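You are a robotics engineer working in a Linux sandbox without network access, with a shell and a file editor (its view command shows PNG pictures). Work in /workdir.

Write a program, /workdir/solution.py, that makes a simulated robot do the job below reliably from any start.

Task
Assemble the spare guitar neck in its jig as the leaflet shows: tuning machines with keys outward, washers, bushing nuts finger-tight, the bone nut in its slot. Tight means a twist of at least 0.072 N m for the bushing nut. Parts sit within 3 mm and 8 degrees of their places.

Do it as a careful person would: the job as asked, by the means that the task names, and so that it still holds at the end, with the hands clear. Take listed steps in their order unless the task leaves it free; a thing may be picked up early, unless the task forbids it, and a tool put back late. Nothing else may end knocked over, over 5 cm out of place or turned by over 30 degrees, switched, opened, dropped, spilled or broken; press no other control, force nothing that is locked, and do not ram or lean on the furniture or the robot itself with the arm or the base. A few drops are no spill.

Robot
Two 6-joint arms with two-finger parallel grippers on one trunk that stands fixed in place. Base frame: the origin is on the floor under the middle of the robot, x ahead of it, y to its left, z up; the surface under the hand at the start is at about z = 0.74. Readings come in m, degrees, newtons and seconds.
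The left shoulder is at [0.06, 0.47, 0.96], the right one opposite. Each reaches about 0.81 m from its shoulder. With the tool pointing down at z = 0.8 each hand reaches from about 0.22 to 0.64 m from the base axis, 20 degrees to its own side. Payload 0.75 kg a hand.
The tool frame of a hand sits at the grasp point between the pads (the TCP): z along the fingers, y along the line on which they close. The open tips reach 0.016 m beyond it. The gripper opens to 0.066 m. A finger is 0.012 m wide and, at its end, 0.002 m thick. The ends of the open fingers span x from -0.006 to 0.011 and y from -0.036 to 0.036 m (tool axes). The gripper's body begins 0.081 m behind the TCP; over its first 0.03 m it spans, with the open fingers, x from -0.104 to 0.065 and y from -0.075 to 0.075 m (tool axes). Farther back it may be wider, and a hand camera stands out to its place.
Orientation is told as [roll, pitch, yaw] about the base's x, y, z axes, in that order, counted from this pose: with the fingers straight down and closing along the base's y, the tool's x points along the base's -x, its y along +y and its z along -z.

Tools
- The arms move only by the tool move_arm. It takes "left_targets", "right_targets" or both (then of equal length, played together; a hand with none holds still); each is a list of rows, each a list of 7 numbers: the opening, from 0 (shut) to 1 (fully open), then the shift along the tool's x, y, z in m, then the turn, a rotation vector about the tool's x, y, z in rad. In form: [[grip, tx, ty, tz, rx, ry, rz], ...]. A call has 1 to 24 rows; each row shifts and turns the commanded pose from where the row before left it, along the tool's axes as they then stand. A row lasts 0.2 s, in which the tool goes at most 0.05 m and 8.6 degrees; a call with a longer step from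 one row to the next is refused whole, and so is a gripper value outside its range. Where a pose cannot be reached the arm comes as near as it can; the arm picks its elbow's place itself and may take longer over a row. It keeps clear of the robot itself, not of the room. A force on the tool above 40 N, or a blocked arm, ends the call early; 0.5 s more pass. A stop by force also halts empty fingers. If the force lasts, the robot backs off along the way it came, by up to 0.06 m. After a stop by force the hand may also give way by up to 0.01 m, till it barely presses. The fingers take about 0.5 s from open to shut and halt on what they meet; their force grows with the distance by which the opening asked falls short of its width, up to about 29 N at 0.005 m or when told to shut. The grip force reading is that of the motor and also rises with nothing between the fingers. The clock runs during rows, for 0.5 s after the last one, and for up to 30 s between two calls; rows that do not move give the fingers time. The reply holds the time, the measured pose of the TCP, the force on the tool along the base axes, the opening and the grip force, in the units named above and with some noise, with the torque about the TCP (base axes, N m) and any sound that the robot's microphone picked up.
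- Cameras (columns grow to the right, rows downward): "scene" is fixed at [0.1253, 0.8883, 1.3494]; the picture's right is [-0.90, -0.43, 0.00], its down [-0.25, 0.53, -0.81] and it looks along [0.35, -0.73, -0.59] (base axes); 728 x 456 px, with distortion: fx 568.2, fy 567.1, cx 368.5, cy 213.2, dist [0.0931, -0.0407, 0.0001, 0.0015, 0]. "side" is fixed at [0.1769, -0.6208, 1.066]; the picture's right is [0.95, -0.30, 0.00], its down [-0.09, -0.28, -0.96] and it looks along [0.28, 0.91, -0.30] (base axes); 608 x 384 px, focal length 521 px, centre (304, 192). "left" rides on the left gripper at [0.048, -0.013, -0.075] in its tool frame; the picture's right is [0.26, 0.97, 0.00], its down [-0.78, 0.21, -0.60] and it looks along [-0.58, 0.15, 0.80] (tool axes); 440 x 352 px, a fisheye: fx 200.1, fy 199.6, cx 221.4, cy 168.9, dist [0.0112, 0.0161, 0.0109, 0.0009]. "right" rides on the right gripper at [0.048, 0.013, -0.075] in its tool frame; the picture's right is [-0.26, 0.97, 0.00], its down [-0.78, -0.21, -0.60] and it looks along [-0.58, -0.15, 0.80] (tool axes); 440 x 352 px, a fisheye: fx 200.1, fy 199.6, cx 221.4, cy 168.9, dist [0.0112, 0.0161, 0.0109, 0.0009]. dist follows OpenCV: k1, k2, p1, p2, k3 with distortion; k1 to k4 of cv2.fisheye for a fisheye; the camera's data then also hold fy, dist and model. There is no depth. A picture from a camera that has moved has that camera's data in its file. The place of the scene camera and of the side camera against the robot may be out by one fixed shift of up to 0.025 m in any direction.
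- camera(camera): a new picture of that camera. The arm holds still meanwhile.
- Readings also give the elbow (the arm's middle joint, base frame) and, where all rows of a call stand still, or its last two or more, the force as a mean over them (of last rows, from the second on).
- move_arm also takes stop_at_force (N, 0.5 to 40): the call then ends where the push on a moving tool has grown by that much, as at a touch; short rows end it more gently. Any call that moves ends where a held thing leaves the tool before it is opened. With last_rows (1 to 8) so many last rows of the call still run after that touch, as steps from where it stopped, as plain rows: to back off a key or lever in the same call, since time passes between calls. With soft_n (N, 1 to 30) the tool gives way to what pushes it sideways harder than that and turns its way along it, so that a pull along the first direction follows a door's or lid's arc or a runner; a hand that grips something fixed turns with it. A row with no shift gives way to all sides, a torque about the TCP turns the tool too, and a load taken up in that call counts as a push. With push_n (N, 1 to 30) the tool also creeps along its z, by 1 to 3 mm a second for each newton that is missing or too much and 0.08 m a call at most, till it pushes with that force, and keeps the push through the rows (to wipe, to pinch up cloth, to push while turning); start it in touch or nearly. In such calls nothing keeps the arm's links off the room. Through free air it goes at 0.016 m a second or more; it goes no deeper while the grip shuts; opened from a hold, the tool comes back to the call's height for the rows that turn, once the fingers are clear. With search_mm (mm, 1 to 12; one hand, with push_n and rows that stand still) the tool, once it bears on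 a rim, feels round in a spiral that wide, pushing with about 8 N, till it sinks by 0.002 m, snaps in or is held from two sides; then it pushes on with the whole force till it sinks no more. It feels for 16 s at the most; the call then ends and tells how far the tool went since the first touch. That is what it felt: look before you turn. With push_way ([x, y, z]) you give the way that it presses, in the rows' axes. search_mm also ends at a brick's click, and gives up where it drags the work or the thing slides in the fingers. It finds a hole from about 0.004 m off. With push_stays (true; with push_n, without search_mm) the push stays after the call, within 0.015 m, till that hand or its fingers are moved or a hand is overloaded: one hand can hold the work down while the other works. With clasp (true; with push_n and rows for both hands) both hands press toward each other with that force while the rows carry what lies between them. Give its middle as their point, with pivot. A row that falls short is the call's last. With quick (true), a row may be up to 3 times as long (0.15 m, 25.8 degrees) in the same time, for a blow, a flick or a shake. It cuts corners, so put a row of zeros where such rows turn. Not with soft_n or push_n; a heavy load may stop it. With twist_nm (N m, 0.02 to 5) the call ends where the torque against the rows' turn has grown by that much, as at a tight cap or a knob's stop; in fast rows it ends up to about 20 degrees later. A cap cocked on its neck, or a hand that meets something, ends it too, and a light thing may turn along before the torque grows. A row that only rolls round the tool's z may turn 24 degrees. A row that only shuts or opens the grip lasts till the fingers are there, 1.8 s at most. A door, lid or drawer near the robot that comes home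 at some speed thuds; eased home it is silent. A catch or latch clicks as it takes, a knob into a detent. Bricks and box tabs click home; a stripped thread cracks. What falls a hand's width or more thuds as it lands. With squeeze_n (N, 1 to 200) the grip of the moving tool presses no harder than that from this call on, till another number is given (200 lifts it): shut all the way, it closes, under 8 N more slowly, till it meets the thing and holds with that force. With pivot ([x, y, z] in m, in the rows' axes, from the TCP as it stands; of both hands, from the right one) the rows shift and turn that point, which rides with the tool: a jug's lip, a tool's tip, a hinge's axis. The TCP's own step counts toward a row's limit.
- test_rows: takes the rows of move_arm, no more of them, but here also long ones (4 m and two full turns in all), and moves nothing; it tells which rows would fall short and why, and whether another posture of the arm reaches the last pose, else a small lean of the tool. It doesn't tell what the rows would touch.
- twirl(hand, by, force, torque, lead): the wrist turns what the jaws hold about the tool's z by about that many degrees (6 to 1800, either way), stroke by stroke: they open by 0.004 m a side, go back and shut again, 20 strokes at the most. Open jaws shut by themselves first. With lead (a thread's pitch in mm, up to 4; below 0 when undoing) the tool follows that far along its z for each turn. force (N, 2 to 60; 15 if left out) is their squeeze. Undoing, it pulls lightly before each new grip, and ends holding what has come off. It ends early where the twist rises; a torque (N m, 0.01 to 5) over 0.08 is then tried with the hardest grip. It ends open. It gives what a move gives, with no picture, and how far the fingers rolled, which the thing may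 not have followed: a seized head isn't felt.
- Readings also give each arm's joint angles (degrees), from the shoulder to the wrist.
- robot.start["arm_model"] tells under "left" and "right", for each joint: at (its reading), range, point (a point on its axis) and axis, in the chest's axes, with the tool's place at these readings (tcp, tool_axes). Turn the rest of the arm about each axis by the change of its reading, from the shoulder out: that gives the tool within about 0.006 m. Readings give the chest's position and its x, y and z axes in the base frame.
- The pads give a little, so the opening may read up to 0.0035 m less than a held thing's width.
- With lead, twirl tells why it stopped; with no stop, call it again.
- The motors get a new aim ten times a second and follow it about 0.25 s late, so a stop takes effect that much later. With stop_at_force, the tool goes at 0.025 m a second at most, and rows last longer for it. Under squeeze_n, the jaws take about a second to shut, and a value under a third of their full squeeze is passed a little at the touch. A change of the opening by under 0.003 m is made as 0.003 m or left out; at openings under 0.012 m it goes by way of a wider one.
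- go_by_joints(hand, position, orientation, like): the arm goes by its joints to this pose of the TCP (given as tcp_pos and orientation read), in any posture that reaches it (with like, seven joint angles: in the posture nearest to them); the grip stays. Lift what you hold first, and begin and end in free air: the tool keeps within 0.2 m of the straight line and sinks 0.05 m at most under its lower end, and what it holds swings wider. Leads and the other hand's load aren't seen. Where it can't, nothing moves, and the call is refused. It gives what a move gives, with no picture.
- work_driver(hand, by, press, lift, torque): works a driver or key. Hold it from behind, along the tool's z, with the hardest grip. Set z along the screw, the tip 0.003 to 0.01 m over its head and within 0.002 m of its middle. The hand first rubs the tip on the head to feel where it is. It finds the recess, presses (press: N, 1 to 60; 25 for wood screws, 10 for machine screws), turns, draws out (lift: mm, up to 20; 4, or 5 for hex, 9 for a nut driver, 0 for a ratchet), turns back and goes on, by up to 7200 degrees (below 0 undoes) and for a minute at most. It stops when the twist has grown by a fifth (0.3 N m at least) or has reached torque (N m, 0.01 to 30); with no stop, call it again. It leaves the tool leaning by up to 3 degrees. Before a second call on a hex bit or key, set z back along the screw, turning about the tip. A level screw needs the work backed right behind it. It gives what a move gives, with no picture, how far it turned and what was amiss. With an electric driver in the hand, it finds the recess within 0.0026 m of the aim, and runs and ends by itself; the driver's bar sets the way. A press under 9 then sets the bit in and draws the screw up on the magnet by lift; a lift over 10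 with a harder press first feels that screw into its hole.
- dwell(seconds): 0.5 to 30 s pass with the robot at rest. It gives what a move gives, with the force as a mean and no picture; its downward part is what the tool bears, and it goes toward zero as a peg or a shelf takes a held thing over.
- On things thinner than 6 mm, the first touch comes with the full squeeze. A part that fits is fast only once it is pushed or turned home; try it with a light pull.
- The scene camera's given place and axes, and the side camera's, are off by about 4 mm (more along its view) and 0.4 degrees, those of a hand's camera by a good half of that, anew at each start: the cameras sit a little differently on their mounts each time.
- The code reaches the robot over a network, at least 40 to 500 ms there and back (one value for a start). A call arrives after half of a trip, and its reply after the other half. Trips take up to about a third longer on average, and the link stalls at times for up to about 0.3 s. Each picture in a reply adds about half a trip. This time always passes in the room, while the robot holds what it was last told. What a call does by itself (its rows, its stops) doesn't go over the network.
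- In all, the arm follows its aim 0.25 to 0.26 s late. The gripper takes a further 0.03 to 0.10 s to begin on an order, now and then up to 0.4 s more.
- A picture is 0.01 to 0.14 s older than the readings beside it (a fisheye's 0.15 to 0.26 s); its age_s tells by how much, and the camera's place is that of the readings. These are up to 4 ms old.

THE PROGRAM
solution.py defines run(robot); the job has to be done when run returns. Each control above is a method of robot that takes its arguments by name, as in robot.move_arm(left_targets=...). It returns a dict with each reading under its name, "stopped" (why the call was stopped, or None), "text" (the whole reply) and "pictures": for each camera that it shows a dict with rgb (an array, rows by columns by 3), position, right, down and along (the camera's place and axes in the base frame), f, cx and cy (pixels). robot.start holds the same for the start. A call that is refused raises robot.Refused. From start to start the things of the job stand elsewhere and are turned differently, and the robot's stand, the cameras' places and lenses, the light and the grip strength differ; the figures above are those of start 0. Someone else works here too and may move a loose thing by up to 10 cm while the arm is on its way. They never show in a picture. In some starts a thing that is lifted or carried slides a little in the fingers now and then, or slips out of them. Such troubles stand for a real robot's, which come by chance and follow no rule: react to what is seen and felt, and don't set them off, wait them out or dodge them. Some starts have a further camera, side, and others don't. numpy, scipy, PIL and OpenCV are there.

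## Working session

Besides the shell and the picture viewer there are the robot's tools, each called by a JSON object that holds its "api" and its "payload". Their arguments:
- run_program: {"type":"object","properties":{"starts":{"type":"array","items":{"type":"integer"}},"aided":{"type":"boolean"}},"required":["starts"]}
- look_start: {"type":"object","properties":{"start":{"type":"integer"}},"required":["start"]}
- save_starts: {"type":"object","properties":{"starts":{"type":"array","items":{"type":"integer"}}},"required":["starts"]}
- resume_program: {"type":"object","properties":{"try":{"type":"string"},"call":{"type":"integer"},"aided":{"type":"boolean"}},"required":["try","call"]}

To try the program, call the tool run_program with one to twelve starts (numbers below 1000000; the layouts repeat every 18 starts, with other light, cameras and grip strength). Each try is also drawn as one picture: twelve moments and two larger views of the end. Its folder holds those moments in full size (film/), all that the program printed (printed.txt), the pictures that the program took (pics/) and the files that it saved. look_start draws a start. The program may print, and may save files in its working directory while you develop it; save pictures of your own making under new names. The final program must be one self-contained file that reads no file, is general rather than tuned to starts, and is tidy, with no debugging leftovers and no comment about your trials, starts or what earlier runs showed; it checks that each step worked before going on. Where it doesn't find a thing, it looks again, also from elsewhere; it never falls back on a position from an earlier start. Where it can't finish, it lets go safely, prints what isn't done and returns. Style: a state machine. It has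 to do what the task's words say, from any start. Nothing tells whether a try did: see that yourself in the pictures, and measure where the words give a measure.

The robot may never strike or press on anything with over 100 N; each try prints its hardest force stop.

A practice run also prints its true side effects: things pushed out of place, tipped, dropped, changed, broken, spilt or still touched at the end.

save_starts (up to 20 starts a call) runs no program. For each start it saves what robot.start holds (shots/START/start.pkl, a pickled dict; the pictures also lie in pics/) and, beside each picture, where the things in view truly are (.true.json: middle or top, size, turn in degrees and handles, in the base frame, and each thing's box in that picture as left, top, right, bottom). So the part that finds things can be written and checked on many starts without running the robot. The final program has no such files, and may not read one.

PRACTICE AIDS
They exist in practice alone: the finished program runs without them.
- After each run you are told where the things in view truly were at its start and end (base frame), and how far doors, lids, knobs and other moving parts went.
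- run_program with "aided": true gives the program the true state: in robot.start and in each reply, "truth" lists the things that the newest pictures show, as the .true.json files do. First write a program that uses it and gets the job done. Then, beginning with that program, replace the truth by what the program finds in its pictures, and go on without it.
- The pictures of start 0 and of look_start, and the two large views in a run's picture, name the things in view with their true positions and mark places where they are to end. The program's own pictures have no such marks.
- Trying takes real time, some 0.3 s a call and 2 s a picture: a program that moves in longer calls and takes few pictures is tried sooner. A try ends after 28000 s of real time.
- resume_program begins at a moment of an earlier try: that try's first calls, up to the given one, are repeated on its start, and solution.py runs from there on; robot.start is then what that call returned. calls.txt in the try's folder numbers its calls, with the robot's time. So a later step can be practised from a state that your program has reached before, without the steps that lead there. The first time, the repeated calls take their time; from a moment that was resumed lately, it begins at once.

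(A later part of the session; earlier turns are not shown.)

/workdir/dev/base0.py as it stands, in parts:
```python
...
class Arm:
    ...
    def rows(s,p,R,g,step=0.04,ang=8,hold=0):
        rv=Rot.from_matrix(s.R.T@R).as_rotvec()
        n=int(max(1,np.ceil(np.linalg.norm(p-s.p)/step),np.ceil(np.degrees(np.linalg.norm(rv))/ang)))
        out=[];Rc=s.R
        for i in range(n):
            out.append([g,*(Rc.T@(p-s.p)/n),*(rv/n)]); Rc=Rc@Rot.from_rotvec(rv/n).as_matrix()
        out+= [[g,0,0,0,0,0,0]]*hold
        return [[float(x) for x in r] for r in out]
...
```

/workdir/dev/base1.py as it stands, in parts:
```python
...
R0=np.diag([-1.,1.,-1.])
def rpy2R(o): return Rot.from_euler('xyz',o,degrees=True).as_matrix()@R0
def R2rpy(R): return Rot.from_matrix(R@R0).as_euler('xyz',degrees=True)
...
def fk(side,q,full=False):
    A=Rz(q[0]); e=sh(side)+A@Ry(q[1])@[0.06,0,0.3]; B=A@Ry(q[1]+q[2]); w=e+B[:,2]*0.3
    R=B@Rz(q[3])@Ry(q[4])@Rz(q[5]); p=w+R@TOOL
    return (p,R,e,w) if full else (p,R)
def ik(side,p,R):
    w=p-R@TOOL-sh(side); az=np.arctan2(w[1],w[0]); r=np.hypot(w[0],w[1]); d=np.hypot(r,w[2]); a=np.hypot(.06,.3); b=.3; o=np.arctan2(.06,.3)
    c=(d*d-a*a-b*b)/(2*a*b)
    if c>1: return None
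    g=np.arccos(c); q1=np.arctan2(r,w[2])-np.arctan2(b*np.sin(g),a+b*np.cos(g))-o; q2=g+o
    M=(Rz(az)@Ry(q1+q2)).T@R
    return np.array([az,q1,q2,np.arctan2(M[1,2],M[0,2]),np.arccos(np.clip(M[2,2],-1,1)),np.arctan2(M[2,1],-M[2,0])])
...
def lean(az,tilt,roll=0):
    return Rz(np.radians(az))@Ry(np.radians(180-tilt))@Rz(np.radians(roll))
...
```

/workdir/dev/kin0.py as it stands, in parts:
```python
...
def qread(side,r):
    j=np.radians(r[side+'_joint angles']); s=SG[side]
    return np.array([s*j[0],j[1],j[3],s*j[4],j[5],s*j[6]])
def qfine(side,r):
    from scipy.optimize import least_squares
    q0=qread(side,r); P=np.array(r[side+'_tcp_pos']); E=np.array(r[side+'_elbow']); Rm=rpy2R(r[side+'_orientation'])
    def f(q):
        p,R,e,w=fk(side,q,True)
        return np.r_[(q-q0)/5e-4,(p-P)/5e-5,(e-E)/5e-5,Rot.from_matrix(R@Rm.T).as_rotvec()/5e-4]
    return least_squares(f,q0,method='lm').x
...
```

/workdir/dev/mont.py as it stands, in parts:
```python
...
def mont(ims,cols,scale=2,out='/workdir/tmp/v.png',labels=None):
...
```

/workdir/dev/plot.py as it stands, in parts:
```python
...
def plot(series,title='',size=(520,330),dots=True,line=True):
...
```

View /workdir/tmp/v.png

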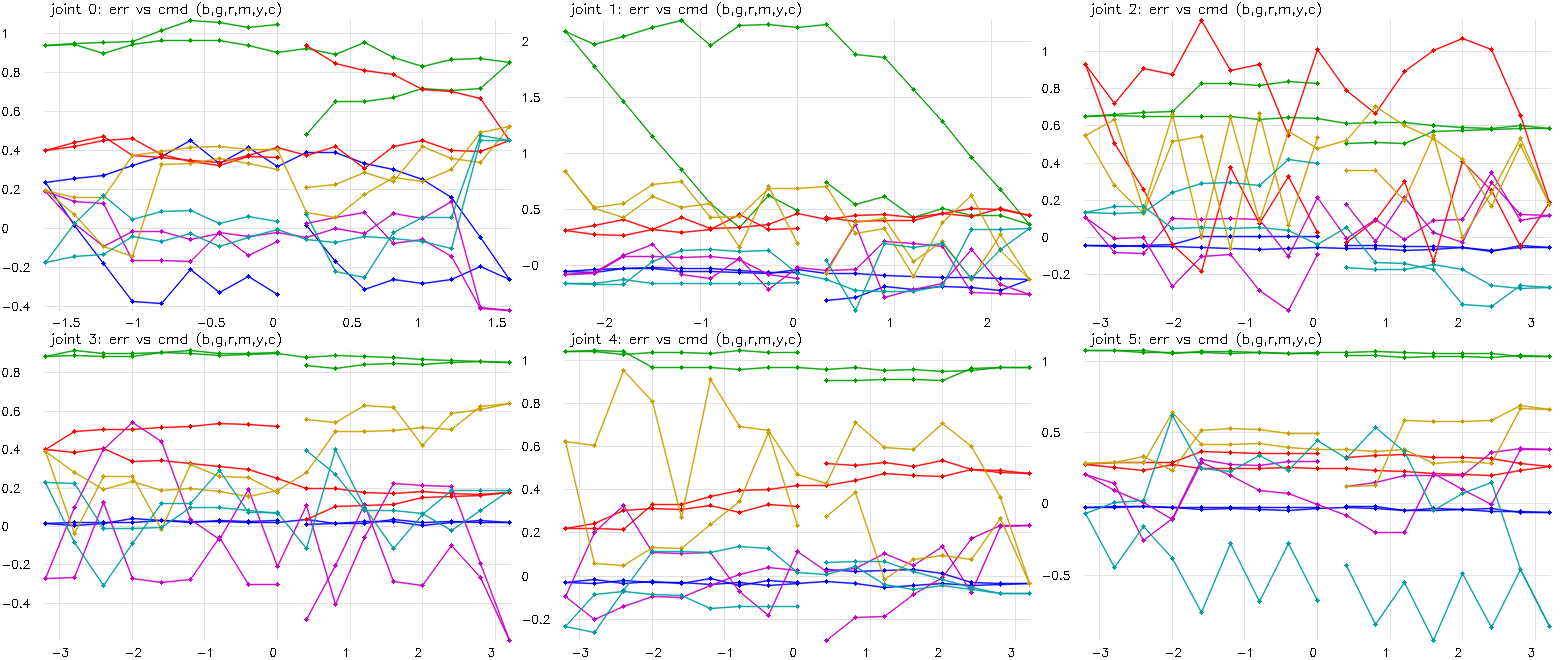

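```bash
cd /workdir; cat dev/kin0.py > dev/base1.py; cat >> dev/base1.py <<'E'
import pickle,time
LOG=[]
class Arm:
    def __init__(s,robot,side):
        s.r=robot; s.side=side; s.last=robot.start
        s.p=np.array(s.last[side+'_tcp_pos']); s.R=rpy2R(s.last[side+'_orientation']); s.g=1.0
    def log(s,kind,r,tag=''):
        r=dict(r); r.pop('text',None)
        LOG.append(dict(kind=kind,side=s.side,p=s.p,R=s.R,g=s.g,reply=r,tag=tag))
    def sync(s,p,R,tag=''):
        s.last=s.r.go_by_joints(hand=s.side,position=[float(x) for x in p],orientation=[float(x) for x in R2rpy(R)])
        s.p,s.R=np.array(p,float),R; s.log('sync',s.last,tag)
    def row(s,p,R,g):
        r=[g,*(s.R.T@(p-s.p)),*Rot.from_matrix(s.R.T@R).as_rotvec()]; s.p,s.R,s.g=p,R,g
        return [float(x) for x in r]
    def qrows(s,Q): return [s.row(*fk(s.side,q),s.g) for q in Q]
    def send(s,rows,tag='',**kw):
        for i in range(0,len(rows),24):
            s.last=s.r.move_arm(**{s.side+'_targets':rows[i:i+24]},**kw)
        s.log('move',s.last,tag); return s.last
    def go(s,p,R=None,g=None,hold=0,tag='',**kw):
        R=s.R if R is None else R; s.g=s.g if g is None else g
        q0=ik(s.side,s.p,s.R); q1=ik(s.side,np.array(p,float),R)
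        if q1 is None or abs(q1[5])>3.03: print('skip',p); return
        n=1
        while True:
            P=[fk(s.side,q0+(q1-q0)*k/n) for k in range(n+1)]
            if all(np.linalg.norm(a[0]-b[0])<0.04 and Rot.from_matrix(a[1].T@b[1]).magnitude()<0.14 for a,b in zip(P,P[1:])): break
            n+=1
        zmin=min(s.p[2],p[2])
        P=[(x[0]+[0,0,max(0,zmin-x[0][2])],x[1]) for x in P]
        return s.send([s.row(*x,s.g) for x in P[1:]]+[[s.g,0,0,0,0,0,0]]*hold,tag,**kw)
    def goq(s,q,**kw): return s.go(*fk(s.side,q),**kw)
    def look(s,cam=None,tag=''):
        r=s.r.camera(camera=cam or s.side); s.log('cam',dict(s.last,**{k:v for k,v in r.items() if k!='text'}),tag); return r
def both(L,R,QL,QR,tag):
    L.last=R.last=L.r.move_arm(left_targets=L.qrows(QL),right_targets=R.qrows(QR)); L.log('move',L.last,tag); R.log('move',R.last,tag)
def save(): pickle.dump(LOG,open('log.pkl','wb'))
E
cat dev/base1.py > solution.py; cat >> solution.py <<'E'
def run(robot):
  try:
    t0=time.time()
    L=Arm(robot,'left'); R=Arm(robot,'right')
    L.sync([0.35,0.30,0.98],R0); R.sync([0.35,-0.1,0.95],R0)
    R.go([0.54,-0.04,0.87],lean(42,32)); L.go([0.40,0.35,0.87],lean(0,0))
    qr=ik('right',R.p,R.R); ql=ik('left',L.p,L.R)
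    rng=np.random.default_rng(0); sg=np.radians([1,1.3,1,1,1,1])
    S={'step':[-2,-2,0],'ramp3':[-2,-2,-1.33,-.67,0],'ramp8':[-2,-2]+list(np.linspace(-2,0,9)[1:]),'osc':[2,-1.6,1.25,-1,.8,-.62,.48,-.36,.27,-.18,.1,0],'over':[-2,-2,0,-0.35]}
    for name,prof in S.items():
        for k in range(12):
            dl,dr=np.radians(rng.uniform(-.7,.7,(2,6)))
            both(L,R,[ql+dl+a*sg for a in prof],[qr+dr+a*sg for a in prof],(name,0))
            if k<6: both(L,R,[ql+dl+prof[-1]*sg],[qr+dr+prof[-1]*sg],(name,1))
    L.go([0.35,0.35,0.95],R0)
    for p,az,t,ro in [([0.40,-0.05,0.83],0,0,0),([0.40,-0.05,0.83],90,0,0),([0.40,-0.08,0.83],-60,0,0),([0.40,-0.08,0.83],160,0,0),([0.36,0.0,0.82],50,10,0),([0.42,0.05,0.84],50,25,0),([0.5,0.03,0.82],45,35,0),
        ([0.54,0.0,0.81],45,35,0),([0.54,0.0,0.82],10,40,0),([0.54,0.0,0.82],80,40,0),([0.54,-0.06,0.83],40,25,0),([0.54,-0.06,0.85],40,25,90),([0.54,-0.06,0.85],40,25,165),([0.54,-0.06,0.85],40,25,-90),([0.61,-0.06,0.86],40,40,0),([0.62,-0.02,0.88],40,45,-90),([0.45,-0.12,0.9],90,20,0),([0.48,-0.15,0.82],90,40,0),([0.38,-0.17,0.80],90,40,0),([0.35,-0.2,0.92],40,0,0)]:
        R.go(p,lean(az,t,ro),hold=2); R.look(tag='s')
        if t==40 and az==80: R.look('scene'); R.look('side')
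    R.go([0.33,-0.33,0.95],lean(20,0,0))
    for p,az,t,ro in [([0.38,0.3,0.86],0,0,0),([0.40,0.45,0.84],0,0,0),([0.5,0.5,0.84],0,0,0),([0.5,0.5,0.84],90,0,0),([0.52,0.5,0.84],160,0,0),([0.52,0.42,0.84],60,20,0),([0.58,0.42,0.86],0,0,0),([0.58,0.3,0.86],-90,0,0),([0.6,0.45,0.86],-160,0,0),([0.6,0.2,0.86],-90,30,0),([0.42,0.15,0.84],-90,0,0),([0.40,0.1,0.82],-45,0,0),([0.40,0.05,0.82],-90,0,0),([0.40,0.05,0.82],-170,0,0),([0.42,0.05,0.82],60,0,0),([0.53,0.0,0.82],-45,35,0),([0.53,-0.06,0.83],-48,45,0),([0.53,0.0,0.85],-45,35,90),([0.53,0.0,0.85],-45,35,160),([0.6,0.07,0.87],-40,35,90),([0.6,0.07,0.87],-40,35,-90),([0.4,0.25,0.98],-30,0,0)]:
        L.go(p,lean(az,t,ro),hold=2); L.look(tag='s')
    print('real',time.time()-t0)
  finally: save()
E
```

```text
(no output)
```

{"api": "run_program", "payload": {"starts": [0,20]}}

```text
start 0: the program crashed; ended at 7 s after 5 calls; force stops 0; side effects: none; picture: runs/005_start0/film.png
truly, at the start (base frame, m): guitar neck middle [0.633, 0.215, 0.775], turned -90.0 degrees; tuning machine middle [0.39, 0.483, 0.76], turned 97.0 degrees; washer middle [0.383, 0.117, 0.749], turned -96.0 degrees; tuning machine middle [0.358, 0.346, 0.76], turned -98.0 degrees; washer middle [0.375, 0.076, 0.749], turned -71.0 degrees; tuning machine middle [0.436, 0.217, 0.76], turned 27.0 degrees; washer middle [0.403, 0.043, 0.757], turned -90.0 degrees; tuning machine middle [0.403, 0.398, 0.76], turned -80.0 degrees; washer middle [0.403, 0.007, 0.757], turned -90.0 degrees; tuning machine middle [0.433, 0.559, 0.76], turned -110.0 degrees; washer middle [0.363, -0.029, 0.749], turned -91.0 degrees; tuning machine middle [0.347, 0.27, 0.76], turned -62.0 degrees; washer middle [0.403, -0.065, 0.757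], turned -90.0 degrees; bone nut middle [0.383, -0.103, 0.76], turned -90.0 degrees; bushing nut middle [0.364, 0.44, 0.746], turned 124.0 degrees; bushing nut middle [0.604, 0.255, 0.746], turned -33.0 degrees
truly, at the end (base frame, m): guitar neck middle [0.633, 0.215, 0.775], turned -90.0 degrees; tuning machine middle [0.39, 0.483, 0.76], turned 97.0 degrees; washer middle [0.383, 0.117, 0.749], turned -96.0 degrees; tuning machine middle [0.358, 0.346, 0.76], turned -98.0 degrees; washer middle [0.375, 0.076, 0.749], turned -71.0 degrees; tuning machine middle [0.436, 0.217, 0.76], turned 27.0 degrees; washer middle [0.403, 0.043, 0.757], turned -90.0 degrees; tuning machine middle [0.403, 0.398, 0.76], turned -80.0 degrees; washer middle [0.403, 0.007, 0.757], turned -90.0 degrees; tuning machine middle [0.433, 0.559, 0.76], turned -110.0 degrees; washer middle [0.363, -0.029, 0.749], turned -91.0 degrees; tuning machine middle [0.347, 0.27, 0.76], turned -62.0 degrees; washer middle [0.403, -0.065, 0.757], turned -90.0 degrees; bone nut middle [0.383, -0.103, 0.76], turned -90.0 degrees; bushing nut middle [0.364, 0.44, 0.746], turned 124.0 degrees; bushing nut middle [0.604, 0.255, 0.746], turned -33.0 degrees
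Traceback (most recent call last):
  File "solution.py", line 85, in run
    both(L,R,[ql+dl+a*sg for a in prof],[qr+dr+a*sg for a in prof],(name,0))
    ~~~~^^^^^^^^^^^^^^^^^^^^^^^^^^^^^^^^^^^^^^^^^^^^^^^^^^^^^^^^^^^^^^^^^^^^
  File "solution.py", line 71, in both
    L.last=R.last=L.r.move_arm(left_targets=L.qrows(QL),right_targets=R.qrows(QR)); L.log('move',L.last,tag); R.log('move',R.last,tag)
                  ~~~~~~~~~~~~^^^^^^^^^^^^^^^^^^^^^^^^^^^^^^^^^^^^^^^^^^^^^^^^^^^^
Refused: row 1 steps farther than a row can; nothing moved

start 20: the program crashed; ended at 7 s after 5 calls; force stops 0; side effects: none; picture: runs/005_start20/film.png
truly, at the start (base frame, m): guitar neck middle [0.633, 0.215, 0.775], turned -90.0 degrees; tuning machine middle [0.459, 0.32, 0.76], turned 166.0 degrees; washer middle [0.371, 0.088, 0.749], turned -89.0 degrees; tuning machine middle [0.376, 0.385, 0.76], turned -135.0 degrees; washer middle [0.391, 0.125, 0.749], turned -81.0 degrees; tuning machine middle [0.354, 0.177, 0.76], turned 60.0 degrees; washer middle [0.376, 0.043, 0.749], turned -78.0 degrees; tuning machine middle [0.37, 0.453, 0.76], turned -117.0 degrees; washer middle [0.416, 0.065, 0.749], turned -91.0 degrees; tuning machine middle [0.422, 0.254, 0.76], turned -86.0 degrees; washer middle [0.378, 0.008, 0.749], turned -98.0 degrees; tuning machine middle [0.453, 0.123, 0.76], turned 140.0 degrees; washer middle [0.38, -0.042, 0.749], turned -77.0 degrees; bone nut middle [0.383, -0.103, 0.76], turned -90.0 degrees; bushing nut middle [0.58, 0.347, 0.746], turned 11.0 degrees; bushing nut middle [0.46, -0.03, 0.746], turned -96.0 degrees
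truly, at the end (base frame, m): guitar neck middle [0.633, 0.215, 0.775], turned -90.0 degrees; tuning machine middle [0.459, 0.32, 0.76], turned 166.0 degrees; washer middle [0.371, 0.088, 0.749], turned -89.0 degrees; tuning machine middle [0.376, 0.385, 0.76], turned -135.0 degrees; washer middle [0.391, 0.125, 0.749], turned -81.0 degrees; tuning machine middle [0.354, 0.177, 0.76], turned 60.0 degrees; washer middle [0.376, 0.043, 0.749], turned -78.0 degrees; tuning machine middle [0.37, 0.453, 0.76], turned -117.0 degrees; washer middle [0.416, 0.065, 0.749], turned -91.0 degrees; tuning machine middle [0.422, 0.254, 0.76], turned -86.0 degrees; washer middle [0.378, 0.008, 0.749], turned -98.0 degrees; tuning machine middle [0.453, 0.123, 0.76], turned 140.0 degrees; washer middle [0.38, -0.042, 0.749], turned -77.0 degrees; bone nut middle [0.383, -0.103, 0.76], turned -90.0 degrees; bushing nut middle [0.58, 0.347, 0.746], turned 11.0 degrees; bushing nut middle [0.46, -0.03, 0.746], turned -96.0 degrees
Traceback (most recent call last):
  File "solution.py", line 85, in run
    both(L,R,[ql+dl+a*sg for a in prof],[qr+dr+a*sg for a in prof],(name,0))
    ~~~~^^^^^^^^^^^^^^^^^^^^^^^^^^^^^^^^^^^^^^^^^^^^^^^^^^^^^^^^^^^^^^^^^^^^
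  File "solution.py", line 71, in both
    L.last=R.last=L.r.move_arm(left_targets=L.qrows(QL),right_targets=R.qrows(QR)); L.log('move',L.last,tag); R.log('move',R.last,tag)
                  ~~~~~~~~~~~~^^^^^^^^^^^^^^^^^^^^^^^^^^^^^^^^^^^^^^^^^^^^^^^^^^^^
Refused: row 1 steps farther than a row can; nothing moved
```

```bash
ls /workdir/runs
```

```text
002_start0
004_start0
005_start0
005_start20
```

```bash
cd /workdir; python3 - <<'E'
s=open('solution.py').read()
s=s.replace("sg=np.radians([1,1.3,1,1,1,1])","sg=np.radians([1,1.3,-1,1,-1,1])")
s=s.replace("S={'step':[-2,-2,0],'ramp3':[-2,-2,-1.33,-.67,0],'ramp8':[-2,-2]+list(np.linspace(-2,0,9)[1:]),'osc':[2,-1.6,1.25,-1,.8,-.62,.48,-.36,.27,-.18,.1,0],'over':[-2,-2,0,-0.35]}",
"S={'step':[0,-1.8,-1.8,-1.8,0],'ramp3':[0,-1.8,-1.8,-1.8,-1.2,-.6,0],'ramp8':[0,-1.8,-1.8]+list(np.linspace(-1.8,0,9)),'osc':[0,1.1,-1,.9,-.8,.7,-.6,.5,-.4,.3,-.2,.1,0],'over':[0,-1.8,-1.8,-1.8,0,-0.35]}")
open('solution.py','w').write(s)
E
```

```text
(no output)
```

{"api": "run_program", "payload": {"starts": [0,20], "aided": true}}

```text
start 0: the program ran to its end; ended at 365 s after 186 calls; force stops 0; side effects: none; picture: runs/006_start0/film.png
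truly, at the start (base frame, m): guitar neck middle [0.633, 0.215, 0.775], turned -90.0 degrees; tuning machine middle [0.39, 0.483, 0.76], turned 97.0 degrees; washer middle [0.383, 0.117, 0.749], turned -96.0 degrees; tuning machine middle [0.358, 0.346, 0.76], turned -98.0 degrees; washer middle [0.375, 0.076, 0.749], turned -71.0 degrees; tuning machine middle [0.436, 0.217, 0.76], turned 27.0 degrees; washer middle [0.403, 0.043, 0.757], turned -90.0 degrees; tuning machine middle [0.403, 0.398, 0.76], turned -80.0 degrees; washer middle [0.403, 0.007, 0.757], turned -90.0 degrees; tuning machine middle [0.433, 0.559, 0.76], turned -110.0 degrees; washer middle [0.363, -0.029, 0.749], turned -91.0 degrees; tuning machine middle [0.347, 0.27, 0.76], turned -62.0 degrees; washer middle [0.403, -0.065, 0.757], turned -90.0 degrees; bone nut middle [0.383, -0.103, 0.76], turned -90.0 degrees; bushing nut middle [0.364, 0.44, 0.746], turned 124.0 degrees; bushing nut middle [0.604, 0.255, 0.746], turned -33.0 degrees
truly, at the end (base frame, m): guitar neck middle [0.633, 0.215, 0.775], turned -90.0 degrees; tuning machine middle [0.39, 0.483, 0.76], turned 97.0 degrees; washer middle [0.383, 0.117, 0.749], turned -96.0 degrees; tuning machine middle [0.358, 0.346, 0.76], turned -98.0 degrees; washer middle [0.375, 0.076, 0.749], turned -71.0 degrees; tuning machine middle [0.436, 0.217, 0.76], turned 27.0 degrees; washer middle [0.403, 0.043, 0.757], turned -90.0 degrees; tuning machine middle [0.403, 0.398, 0.76], turned -80.0 degrees; washer middle [0.403, 0.007, 0.757], turned -90.0 degrees; tuning machine middle [0.433, 0.559, 0.76], turned -110.0 degrees; washer middle [0.363, -0.029, 0.749], turned -91.0 degrees; tuning machine middle [0.347, 0.27, 0.76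], turned -62.0 degrees; washer middle [0.403, -0.065, 0.757], turned -90.0 degrees; bone nut middle [0.383, -0.103, 0.76], turned -90.0 degrees; bushing nut middle [0.364, 0.44, 0.746], turned 124.0 degrees; bushing nut middle [0.604, 0.255, 0.746], turned -33.0 degrees
real 288.3214874267578

start 20: the program ran to its end; ended at 349 s after 186 calls; force stops 0; side effects: none; picture: runs/006_start20/film.png
truly, at the start (base frame, m): guitar neck middle [0.633, 0.215, 0.775], turned -90.0 degrees; tuning machine middle [0.459, 0.32, 0.76], turned 166.0 degrees; washer middle [0.371, 0.088, 0.749], turned -89.0 degrees; tuning machine middle [0.376, 0.385, 0.76], turned -135.0 degrees; washer middle [0.391, 0.125, 0.749], turned -81.0 degrees; tuning machine middle [0.354, 0.177, 0.76], turned 60.0 degrees; washer middle [0.376, 0.043, 0.749], turned -78.0 degrees; tuning machine middle [0.37, 0.453, 0.76], turned -117.0 degrees; washer middle [0.416, 0.065, 0.749], turned -91.0 degrees; tuning machine middle [0.422, 0.254, 0.76], turned -86.0 degrees; washer middle [0.378, 0.008, 0.749], turned -98.0 degrees; tuning machine middle [0.453, 0.123, 0.76], turned 140.0 degrees; washer middle [0.38, -0.042, 0.749], turned -77.0 degrees; bone nut middle [0.383, -0.103, 0.76], turned -90.0 degrees; bushing nut middle [0.58, 0.347, 0.746], turned 11.0 degrees; bushing nut middle [0.46, -0.03, 0.746], turned -96.0 degrees
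truly, at the end (base frame, m): guitar neck middle [0.633, 0.215, 0.775], turned -90.0 degrees; tuning machine middle [0.459, 0.32, 0.76], turned 166.0 degrees; washer middle [0.371, 0.088, 0.749], turned -89.0 degrees; tuning machine middle [0.376, 0.385, 0.76], turned -135.0 degrees; washer middle [0.391, 0.125, 0.749], turned -81.0 degrees; tuning machine middle [0.354, 0.177, 0.76], turned 60.0 degrees; washer middle [0.376, 0.043, 0.749], turned -78.0 degrees; tuning machine middle [0.37, 0.453, 0.76], turned -117.0 degrees; washer middle [0.416, 0.065, 0.749], turned -91.0 degrees; tuning machine middle [0.422, 0.254, 0.76], turned -86.0 degrees; washer middle [0.378, 0.008, 0.749], turned -98.0 degrees; tuning machine middle [0.453, 0.123, 0.76], turned 140.0 degrees; washer middle [0.38, -0.042, 0.749], turned -77.0 degrees; bone nut middle [0.383, -0.103, 0.76], turned -90.0 degrees; bushing nut middle [0.58, 0.347, 0.746], turned 11.0 degrees; bushing nut middle [0.46, -0.03, 0.746], turned -96.0 degrees
real 283.33854389190674
```

```bash
ls /workdir/runs
```

```text
002_start0
004_start0
005_start0
005_start20
006_start0
006_start20
```

```bash
cd /workdir/dev; python3 - <<'E'
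from kin0 import *
import pickle
np.set_printoptions(precision=2,suppress=True,linewidth=200)
for run in ['006_start0','006_start20']:
  L=pickle.load(open(f'../runs/{run}/log.pkl','rb'))
  for s in ['right','left']:
    for name in ['step','ramp3','ramp8','osc','over']:
        E=[e for e in L if e['kind']=='move' and e['side']==s and isinstance(e['tag'],tuple) and e['tag'][0]==name]
        D=np.degrees([qfine(s,e['reply'])-ik(s,e['p'],e['R']) for e in E]); X=np.array([(e['reply'][s+'_tcp_pos']-e['p'])*1000 for e in E]); k=np.array([e['tag'][1] for e in E])
        i=np.where(k==1)[0]
        print(s[0],name.ljust(6),'mean',D[k==0].mean(0),'sd',D[k==0].std(0),'xyz sd',X[k==0].std(0),'creep',np.sqrt(((X[i]-X[i-1])**2).mean(0)))
E
```

```text
r step   mean [-0.09  0.62  1.01 -0.16  0.38 -0.36] sd [0.13 0.16 0.24 0.2  0.23 0.27] xyz sd [0.91 0.96 0.97] creep [0.29 0.87 0.39]
r ramp3  mean [-0.18  0.52  1.07 -0.31  0.33 -0.15] sd [0.08 0.12 0.21 0.17 0.23 0.23] xyz sd [0.63 0.56 0.72] creep [0.29 0.55 0.28]
r ramp8  mean [-0.39  0.85  0.5  -0.12  0.61 -0.38] sd [0.1  0.17 0.28 0.18 0.26 0.18] xyz sd [0.82 0.57 0.77] creep [0.12 0.32 0.21]
r osc    mean [-0.19  1.97 -0.    0.12  0.51 -0.32] sd [0.07 0.16 0.25 0.2  0.26 0.21] xyz sd [0.66 1.08 1.76] creep [0.07 0.08 0.18]
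r over   mean [-0.08  1.2   0.27  0.09  0.36 -0.35] sd [0.12 0.21 0.35 0.24 0.16 0.25] xyz sd [0.94 0.99 0.63] creep [0.1  0.09 0.33]
l step   mean [-0.17  0.17  0.99 -0.24  0.24 -0.16] sd [0.21 0.17 0.27 0.17 0.18 0.3 ] xyz sd [1.28 0.86 0.66] creep [0.78 0.19 0.21]
l ramp3  mean [-0.24  0.23  1.02 -0.23  0.16 -0.18] sd [0.15 0.1  0.14 0.16 0.15 0.19] xyz sd [0.45 0.6  0.3 ] creep [0.41 0.15 0.1 ]
l ramp8  mean [-0.22  0.18  0.98 -0.2   0.25 -0.24] sd [0.12 0.09 0.14 0.17 0.14 0.15] xyz sd [0.42 0.43 0.4 ] creep [0.47 0.19 0.15]
l osc    mean [ 0.    0.68  0.57  0.08  0.11 -0.01] sd [0.09 0.17 0.18 0.09 0.15 0.18] xyz sd [0.96 0.48 0.72] creep [0.07 0.   0.04]
l over   mean [-0.04  0.1   1.04  0.11  0.12 -0.21] sd [0.15 0.09 0.09 0.09 0.17 0.17] xyz sd [0.68 0.66 0.53] creep [0.23 0.07 0.06]
r step   mean [-0.19  0.53  1.12 -0.14  0.46 -0.43] sd [0.08 0.15 0.26 0.21 0.26 0.2 ] xyz sd [0.59 0.68 0.36] creep [0.25 0.95 0.16]
r ramp3  mean [-0.28  0.64  0.94 -0.18  0.49 -0.28] sd [0.04 0.13 0.22 0.13 0.21 0.21] xyz sd [0.45 0.29 0.58] creep [0.48 0.46 0.41]
r ramp8  mean [-0.44  0.93  0.42 -0.07  0.79 -0.41] sd [0.08 0.16 0.29 0.13 0.2  0.21] xyz sd [0.88 0.49 0.52] creep [0.26 0.32 0.45]
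r osc    mean [-0.13  1.91  0.01  0.24  0.39 -0.44] sd [0.06 0.15 0.17 0.19 0.14 0.12] xyz sd [0.56 0.83 2.11] creep [0.1  0.14 0.1 ]
r over   mean [-0.24  1.1   0.35  0.16  0.49 -0.48] sd [0.07 0.15 0.26 0.19 0.19 0.24] xyz sd [0.73 0.41 0.62] creep [0.17 0.09 0.1 ]
l step   mean [-0.2   0.17  1.04 -0.18  0.12 -0.14] sd [0.08 0.14 0.17 0.16 0.16 0.15] xyz sd [0.61 0.49 0.47] creep [1.11 0.27 0.28]
l ramp3  mean [-0.21  0.19  1.04 -0.22  0.09 -0.04] sd [0.08 0.1  0.13 0.11 0.14 0.14] xyz sd [0.35 0.27 0.26] creep [0.65 0.09 0.16]
l ramp8  mean [-0.19  0.19  0.97 -0.24  0.25 -0.06] sd [0.11 0.09 0.14 0.16 0.15 0.15] xyz sd [0.32 0.31 0.36] creep [0.43 0.18 0.16]
l osc    mean [-0.    0.65  0.63  0.01  0.06  0.03] sd [0.07 0.07 0.08 0.12 0.12 0.16] xyz sd [0.76 0.56 0.3 ] creep [0.06 0.06 0.07]
l over   mean [-0.15  0.2   0.92  0.13  0.17 -0.3 ] sd [0.08 0.07 0.14 0.13 0.19 0.18] xyz sd [0.45 0.31 0.4 ] creep [0.16 0.06 0.06]
```

```bash
cd /workdir/dev; python3 - <<'E'
from kin0 import *
import pickle
np.set_printoptions(precision=2,suppress=True,linewidth=200,floatmode='fixed',sign=' ')
L=pickle.load(open('../runs/004_start0/log.pkl','rb'))
for j in [2,5]:
    E=[e for e in L if e['kind']=='move' and e['tag'] and e['tag'][1]==j][:18]
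    for e in E:
        qc=ik('right',e['p'],e['R']); r=e['reply']; q=qfine('right',r)
        print(e['tag'][2],np.degrees(q-qc),np.degrees(qread('right',r)-q),(r['right_tcp_pos']-e['p'])*1000,np.degrees(Rot.from_matrix(rpy2R(r['right_orientation'])@e['R'].T).as_rotvec()))
# camera pose vs tool pose
for e in [e for e in L if e['kind']=='cam' and 'right' in e['reply']['pictures']][:8]:
    r=e['reply']; c=r['pictures']['right']; R=rpy2R(r['right_orientation']); Rc=np.array([c['right'],c['down'],c['along']]).T
    print(R.T@(c['position']-r['right_tcp_pos'])*1000,Rot.from_matrix(R.T@Rc).as_rotvec(degrees=True))
E
```

```text
1 [-0.05  0.51 -0.03  0.17  0.36 -0.16] [ 0.06  0.06 -0.05 -0.02  0.04  0.00] [-1.40 -1.52 -5.63] [-0.56  0.57 -0.00]
2 [-0.04  0.51  0.09 -0.02  0.36 -0.17] [ 0.05  0.06 -0.07 -0.02  0.04  0.02] [-1.60 -2.32 -6.38] [-0.75  0.52  0.12]
3 [-0.05  0.51  0.30  0.21  0.20 -0.17] [ 0.06  0.06 -0.08 -0.05  0.00  0.01] [-2.38 -2.52 -7.34] [-0.62  0.80  0.04]
4 [-0.05  0.57 -0.13  0.02  0.55 -0.15] [ 0.06 -0.01 -0.05 -0.07 -0.05 -0.01] [-1.44 -2.10 -5.71] [-0.67  0.60  0.06]
5 [-0.06  0.57  0.41 -0.03  0.00 -0.17] [ 0.07 -0.01  0.01 -0.02 -0.00  0.01] [-2.20 -3.17 -8.20] [-0.73  0.54  0.12]
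6 [-0.08  0.58  0.25  0.30  0.24 -0.26] [-0.01  0.08 -0.03 -0.04 -0.04  0.00] [-2.55 -2.82 -7.61] [-0.60  0.82  0.04]
7 [-0.05  0.59 -0.05  0.12  0.53 -0.27] [-0.04  0.08 -0.03 -0.07 -0.03  0.02] [-1.98 -2.27 -6.23] [-0.72  0.70  0.16]
8 [-0.05  0.58  0.19  0.12  0.18 -0.27] [-0.04  0.08 -0.06 -0.06 -0.07  0.01] [-2.10 -2.50 -7.07] [-0.64  0.63  0.16]
7 [-0.06  0.60  0.66  0.09  0.50 -0.26] [-0.03  0.06 -0.04 -0.03  0.00  0.00] [ -4.58  -5.27 -10.53] [-1.28  1.12  0.12]
6 [-0.07  0.59  1.01  0.35  0.17 -0.37] [-0.02  0.08 -0.09  0.01 -0.07  0.01] [ -5.55  -5.72 -12.01] [-1.16  1.25  0.10]
5 [-0.06  0.59  1.07  0.10  0.42 -0.36] [-0.03  0.07 -0.05 -0.04 -0.02  0.00] [ -6.00  -6.77 -12.80] [-1.51  1.32  0.22]
4 [-0.07  0.60  1.01  0.09  0.53 -0.17] [-0.02  0.06 -0.08 -0.03 -0.03  0.01] [ -5.84  -6.80 -12.81] [-1.52  1.45  0.06]
3 [-0.07  0.62  0.90 -0.01  0.60 -0.14] [-0.02  0.04 -0.07 -0.03 -0.00 -0.02] [ -5.28  -6.62 -12.54] [-1.59  1.38  0.02]
2 [-0.06  0.62  0.67  0.10  0.70 -0.13] [-0.03  0.05 -0.05 -0.04 -0.00 -0.02] [ -4.80  -5.62 -11.38] [-1.46  1.37 -0.04]
1 [-0.06  0.61  0.79 -0.01  0.52  0.05] [-0.03  0.05 -0.07 -0.04 -0.02 -0.01] [ -4.70  -5.82 -11.83] [-1.40  1.29 -0.14]
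0 [-0.06  0.64  1.01  0.22  0.48 -0.04] [-0.03  0.13 -0.09 -0.06  0.02 -0.02] [ -5.80  -6.20 -13.50] [-1.42  1.55 -0.16]
-1 [-0.06  0.65  0.55 -0.10  0.57  0.04] [ 0.07  0.12 -0.13 -0.04  0.03  0.01] [ -3.58  -5.07 -10.99] [-1.27  1.13 -0.04]
-2 [-0.06  0.64  0.93  0.09  0.08  0.05] [ 0.07  0.13 -0.11 -0.04  0.02 -0.01] [ -4.26  -5.13 -12.59] [-1.08  1.18 -0.16]
1 [-0.02  1.04  0.32  0.12  0.12 -0.43] [ 0.03  0.02  0.00 -0.07 -0.02 -0.03] [ -3.30  -3.20 -12.80] [-1.11  0.87  0.26]
2 [-0.02  1.04  0.34  0.15  0.13 -0.84] [ 0.03  0.03 -0.02 -0.09 -0.03 -0.01] [ -3.40  -3.30 -12.90] [-1.16  0.82  0.67]
3 [-0.04  1.03  0.34  0.20  0.58 -0.56] [ 0.05  0.04 -0.02 -0.04 -0.08 -0.00] [ -4.30  -4.50 -13.40] [-1.42  1.26  0.36]
4 [-0.04  1.03  0.32  0.20  0.58 -0.96] [ 0.05  0.03 -0.00 -0.04 -0.08 -0.00] [ -4.20  -4.40 -13.30] [-1.53  1.15  0.72]
5 [-0.04  1.03  0.33  0.20  0.58 -0.49] [ 0.05  0.03 -0.00 -0.04 -0.08  0.03] [ -4.20  -4.40 -13.30] [-1.37  1.30  0.35]
6 [-0.05  1.02  0.32  0.36  0.58 -0.86] [ 0.06  0.04  0.00 -0.00 -0.08  0.01] [ -4.40  -4.20 -13.20] [-1.42  1.24  0.56]
7 [-0.05  1.04  0.28  0.39  0.69 -0.46] [ 0.06  0.03 -0.06 -0.03 -0.09  0.00] [ -4.50  -4.30 -13.30] [-1.32  1.46  0.19]
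8 [-0.06  1.04  0.26  0.38  0.66 -0.86] [ 0.07  0.03 -0.04 -0.02 -0.06  0.00] [ -4.30  -4.20 -13.10] [-1.37  1.27  0.55]
7 [-0.06  1.03  0.23  0.38  0.66 -0.46] [ 0.07  0.03 -0.01 -0.02 -0.06  0.00] [ -4.20  -4.10 -12.90] [-1.25  1.39  0.19]
6 [-0.03  1.05  0.20 -0.01  0.29  0.15] [ 0.04  0.01  0.02 -0.03  0.02 -0.01] [ -2.80  -3.40 -12.50] [-1.07  1.02 -0.20]
5 [-0.04  1.05  0.21  0.10  0.29  0.07] [ 0.05  0.01  0.02 -0.04  0.01 -0.03] [ -3.00  -3.30 -12.50] [-1.03  1.07 -0.21]
4 [-0.03  1.06  0.21  0.21  0.28 -0.05] [ 0.04  0.01  0.01 -0.05  0.02 -0.01] [ -3.20  -3.10 -12.60] [-0.98  1.12 -0.11]
3 [-0.05  1.06  0.23 -0.20  0.38  0.37] [ 0.06  0.00 -0.01 -0.04  0.02 -0.03] [ -2.70  -4.10 -12.90] [-1.20  1.06 -0.34]
2 [-0.03  1.07  0.23 -0.20  0.37  0.54] [ 0.04 -0.00 -0.01 -0.04  0.03  0.00] [ -2.80  -4.00 -13.00] [-1.16  1.10 -0.45]
1 [-0.03  1.06  0.25 -0.08  0.38  0.32] [ 0.04  0.00 -0.02 -0.06  0.02  0.02] [ -3.10  -3.90 -13.00] [-1.11  1.15 -0.25]
0 [-0.03  1.06  0.24 -0.00  0.38  0.44] [ 0.04  0.00 -0.02 -0.04  0.02 -0.00] [ -3.20  -3.80 -13.00] [-1.06  1.20 -0.46]
-1 [-0.05  1.05  0.26  0.07  0.39  0.23] [ 0.06  0.01 -0.03 -0.01  0.01  0.01] [ -3.30  -3.90 -13.00] [-1.08  1.18 -0.31]
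-2 [-0.04  1.06  0.25  0.09  0.42  0.34] [ 0.05  0.01 -0.02 -0.03 -0.02 -0.00] [ -3.40  -3.80 -13.00] [-1.10  1.30 -0.41]
[ 46.82  12.30 -73.49] [-25.91 -33.27 100.74]
[ 48.17  12.59 -73.68] [-25.80 -33.35 100.80]
[ 48.00  12.13 -73.61] [-25.85 -33.23 100.78]
[ 48.09  12.41 -73.69] [-25.76 -33.22 100.77]
[ 48.34  12.36 -73.86] [-25.75 -33.35 100.81]
[ 47.87  12.36 -73.85] [-25.75 -33.30 100.84]
[ 47.62  12.24 -74.21] [-25.80 -33.37 100.75]
[ 48.10  12.80 -73.85] [-25.85 -33.30 100.81]
```

```bash
cd /workdir/dev; python3 - <<'E'
from kin0 import *; from plot import *; from mont import mont
import pickle
np.set_printoptions(precision=2,suppress=True,linewidth=200,floatmode='fixed',sign=' ')
ims=[];D={}
for s in ['left','right']:
  out=[]
  for run in ['006_start0','006_start20']:
    L=pickle.load(open(f'../runs/{run}/log.pkl','rb'))
    E=[e for e in L if e['kind']=='move' and e['side']==s and isinstance(e['tag'],tuple) and e['tag'][0] in('step','ramp3','ramp8') and e['tag'][1]==0]
    c=np.array([R2rpy(e['R']) for e in E]); m=np.array([e['reply'][s+'_orientation'] for e in E]); p=np.array([e['p'] for e in E])*1000; pm=np.array([e['reply'][s+'_tcp_pos'] for e in E])*1000
    out.append((c,m-c,p,pm-p))
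  for k in range(3): ims.append(plot([(o[0][:,k],o[1][:,k]) for o in out],s+' ori err vs cmd %d'%k,line=False))
  for k in range(3): ims.append(plot([(np.arange(len(o[0])),o[3][:,k]) for o in out],s+' pos err vs n %d'%k))
mont(ims,3,1)
E
```

```text
(no output)
```

View /workdir/tmp/v.png

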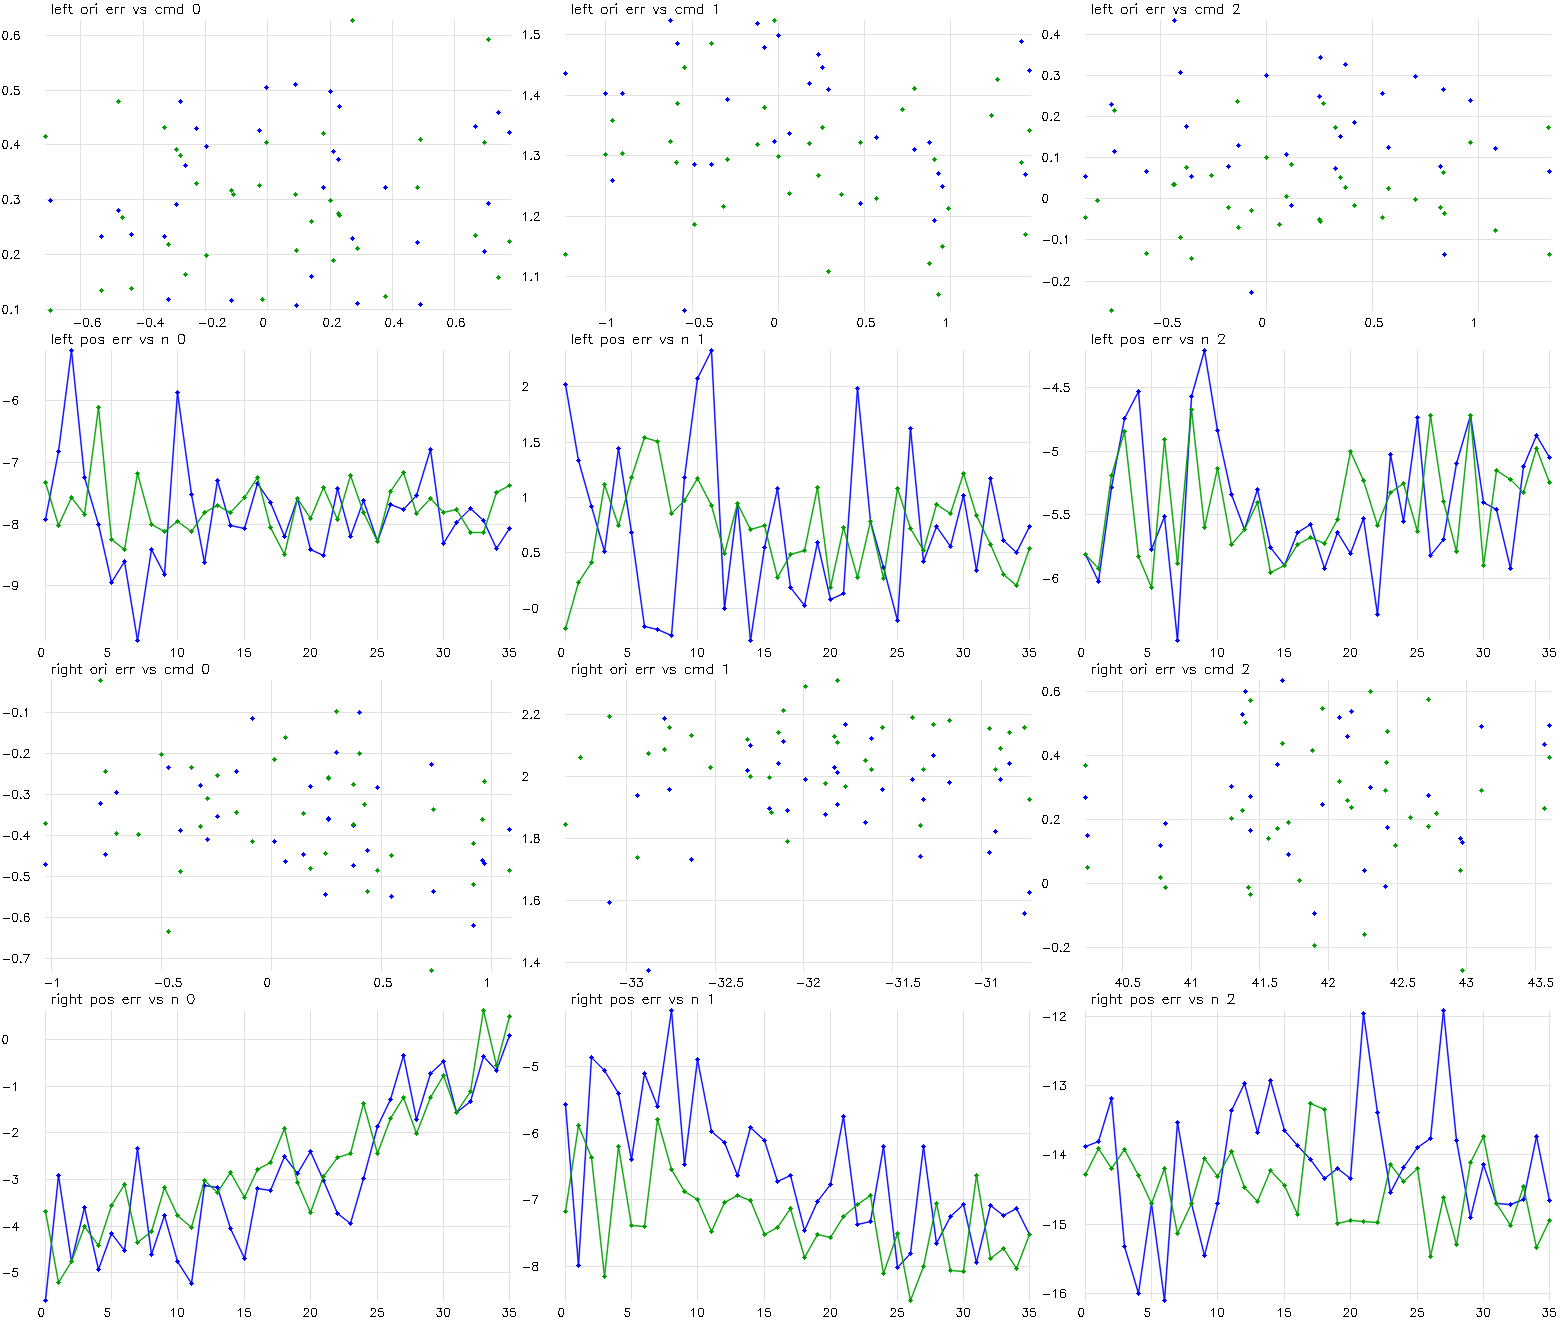

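```bash
cd /workdir/dev
python3 - <<'E'
import pickle,numpy as np; from mont import mont
L=pickle.load(open('../runs/006_start0/log.pkl','rb'))
C=[(e['side'],list(e['reply']['pictures'].values())[0]['rgb'][...,::-1].copy()) for e in L if e['kind']=='cam']
print(len(C))
idx=[7,8,14,19,20,26,27,40,37]
mont([C[i][1] for i in idx],3,1.5,labels=idx)
E
```

```text
44
```

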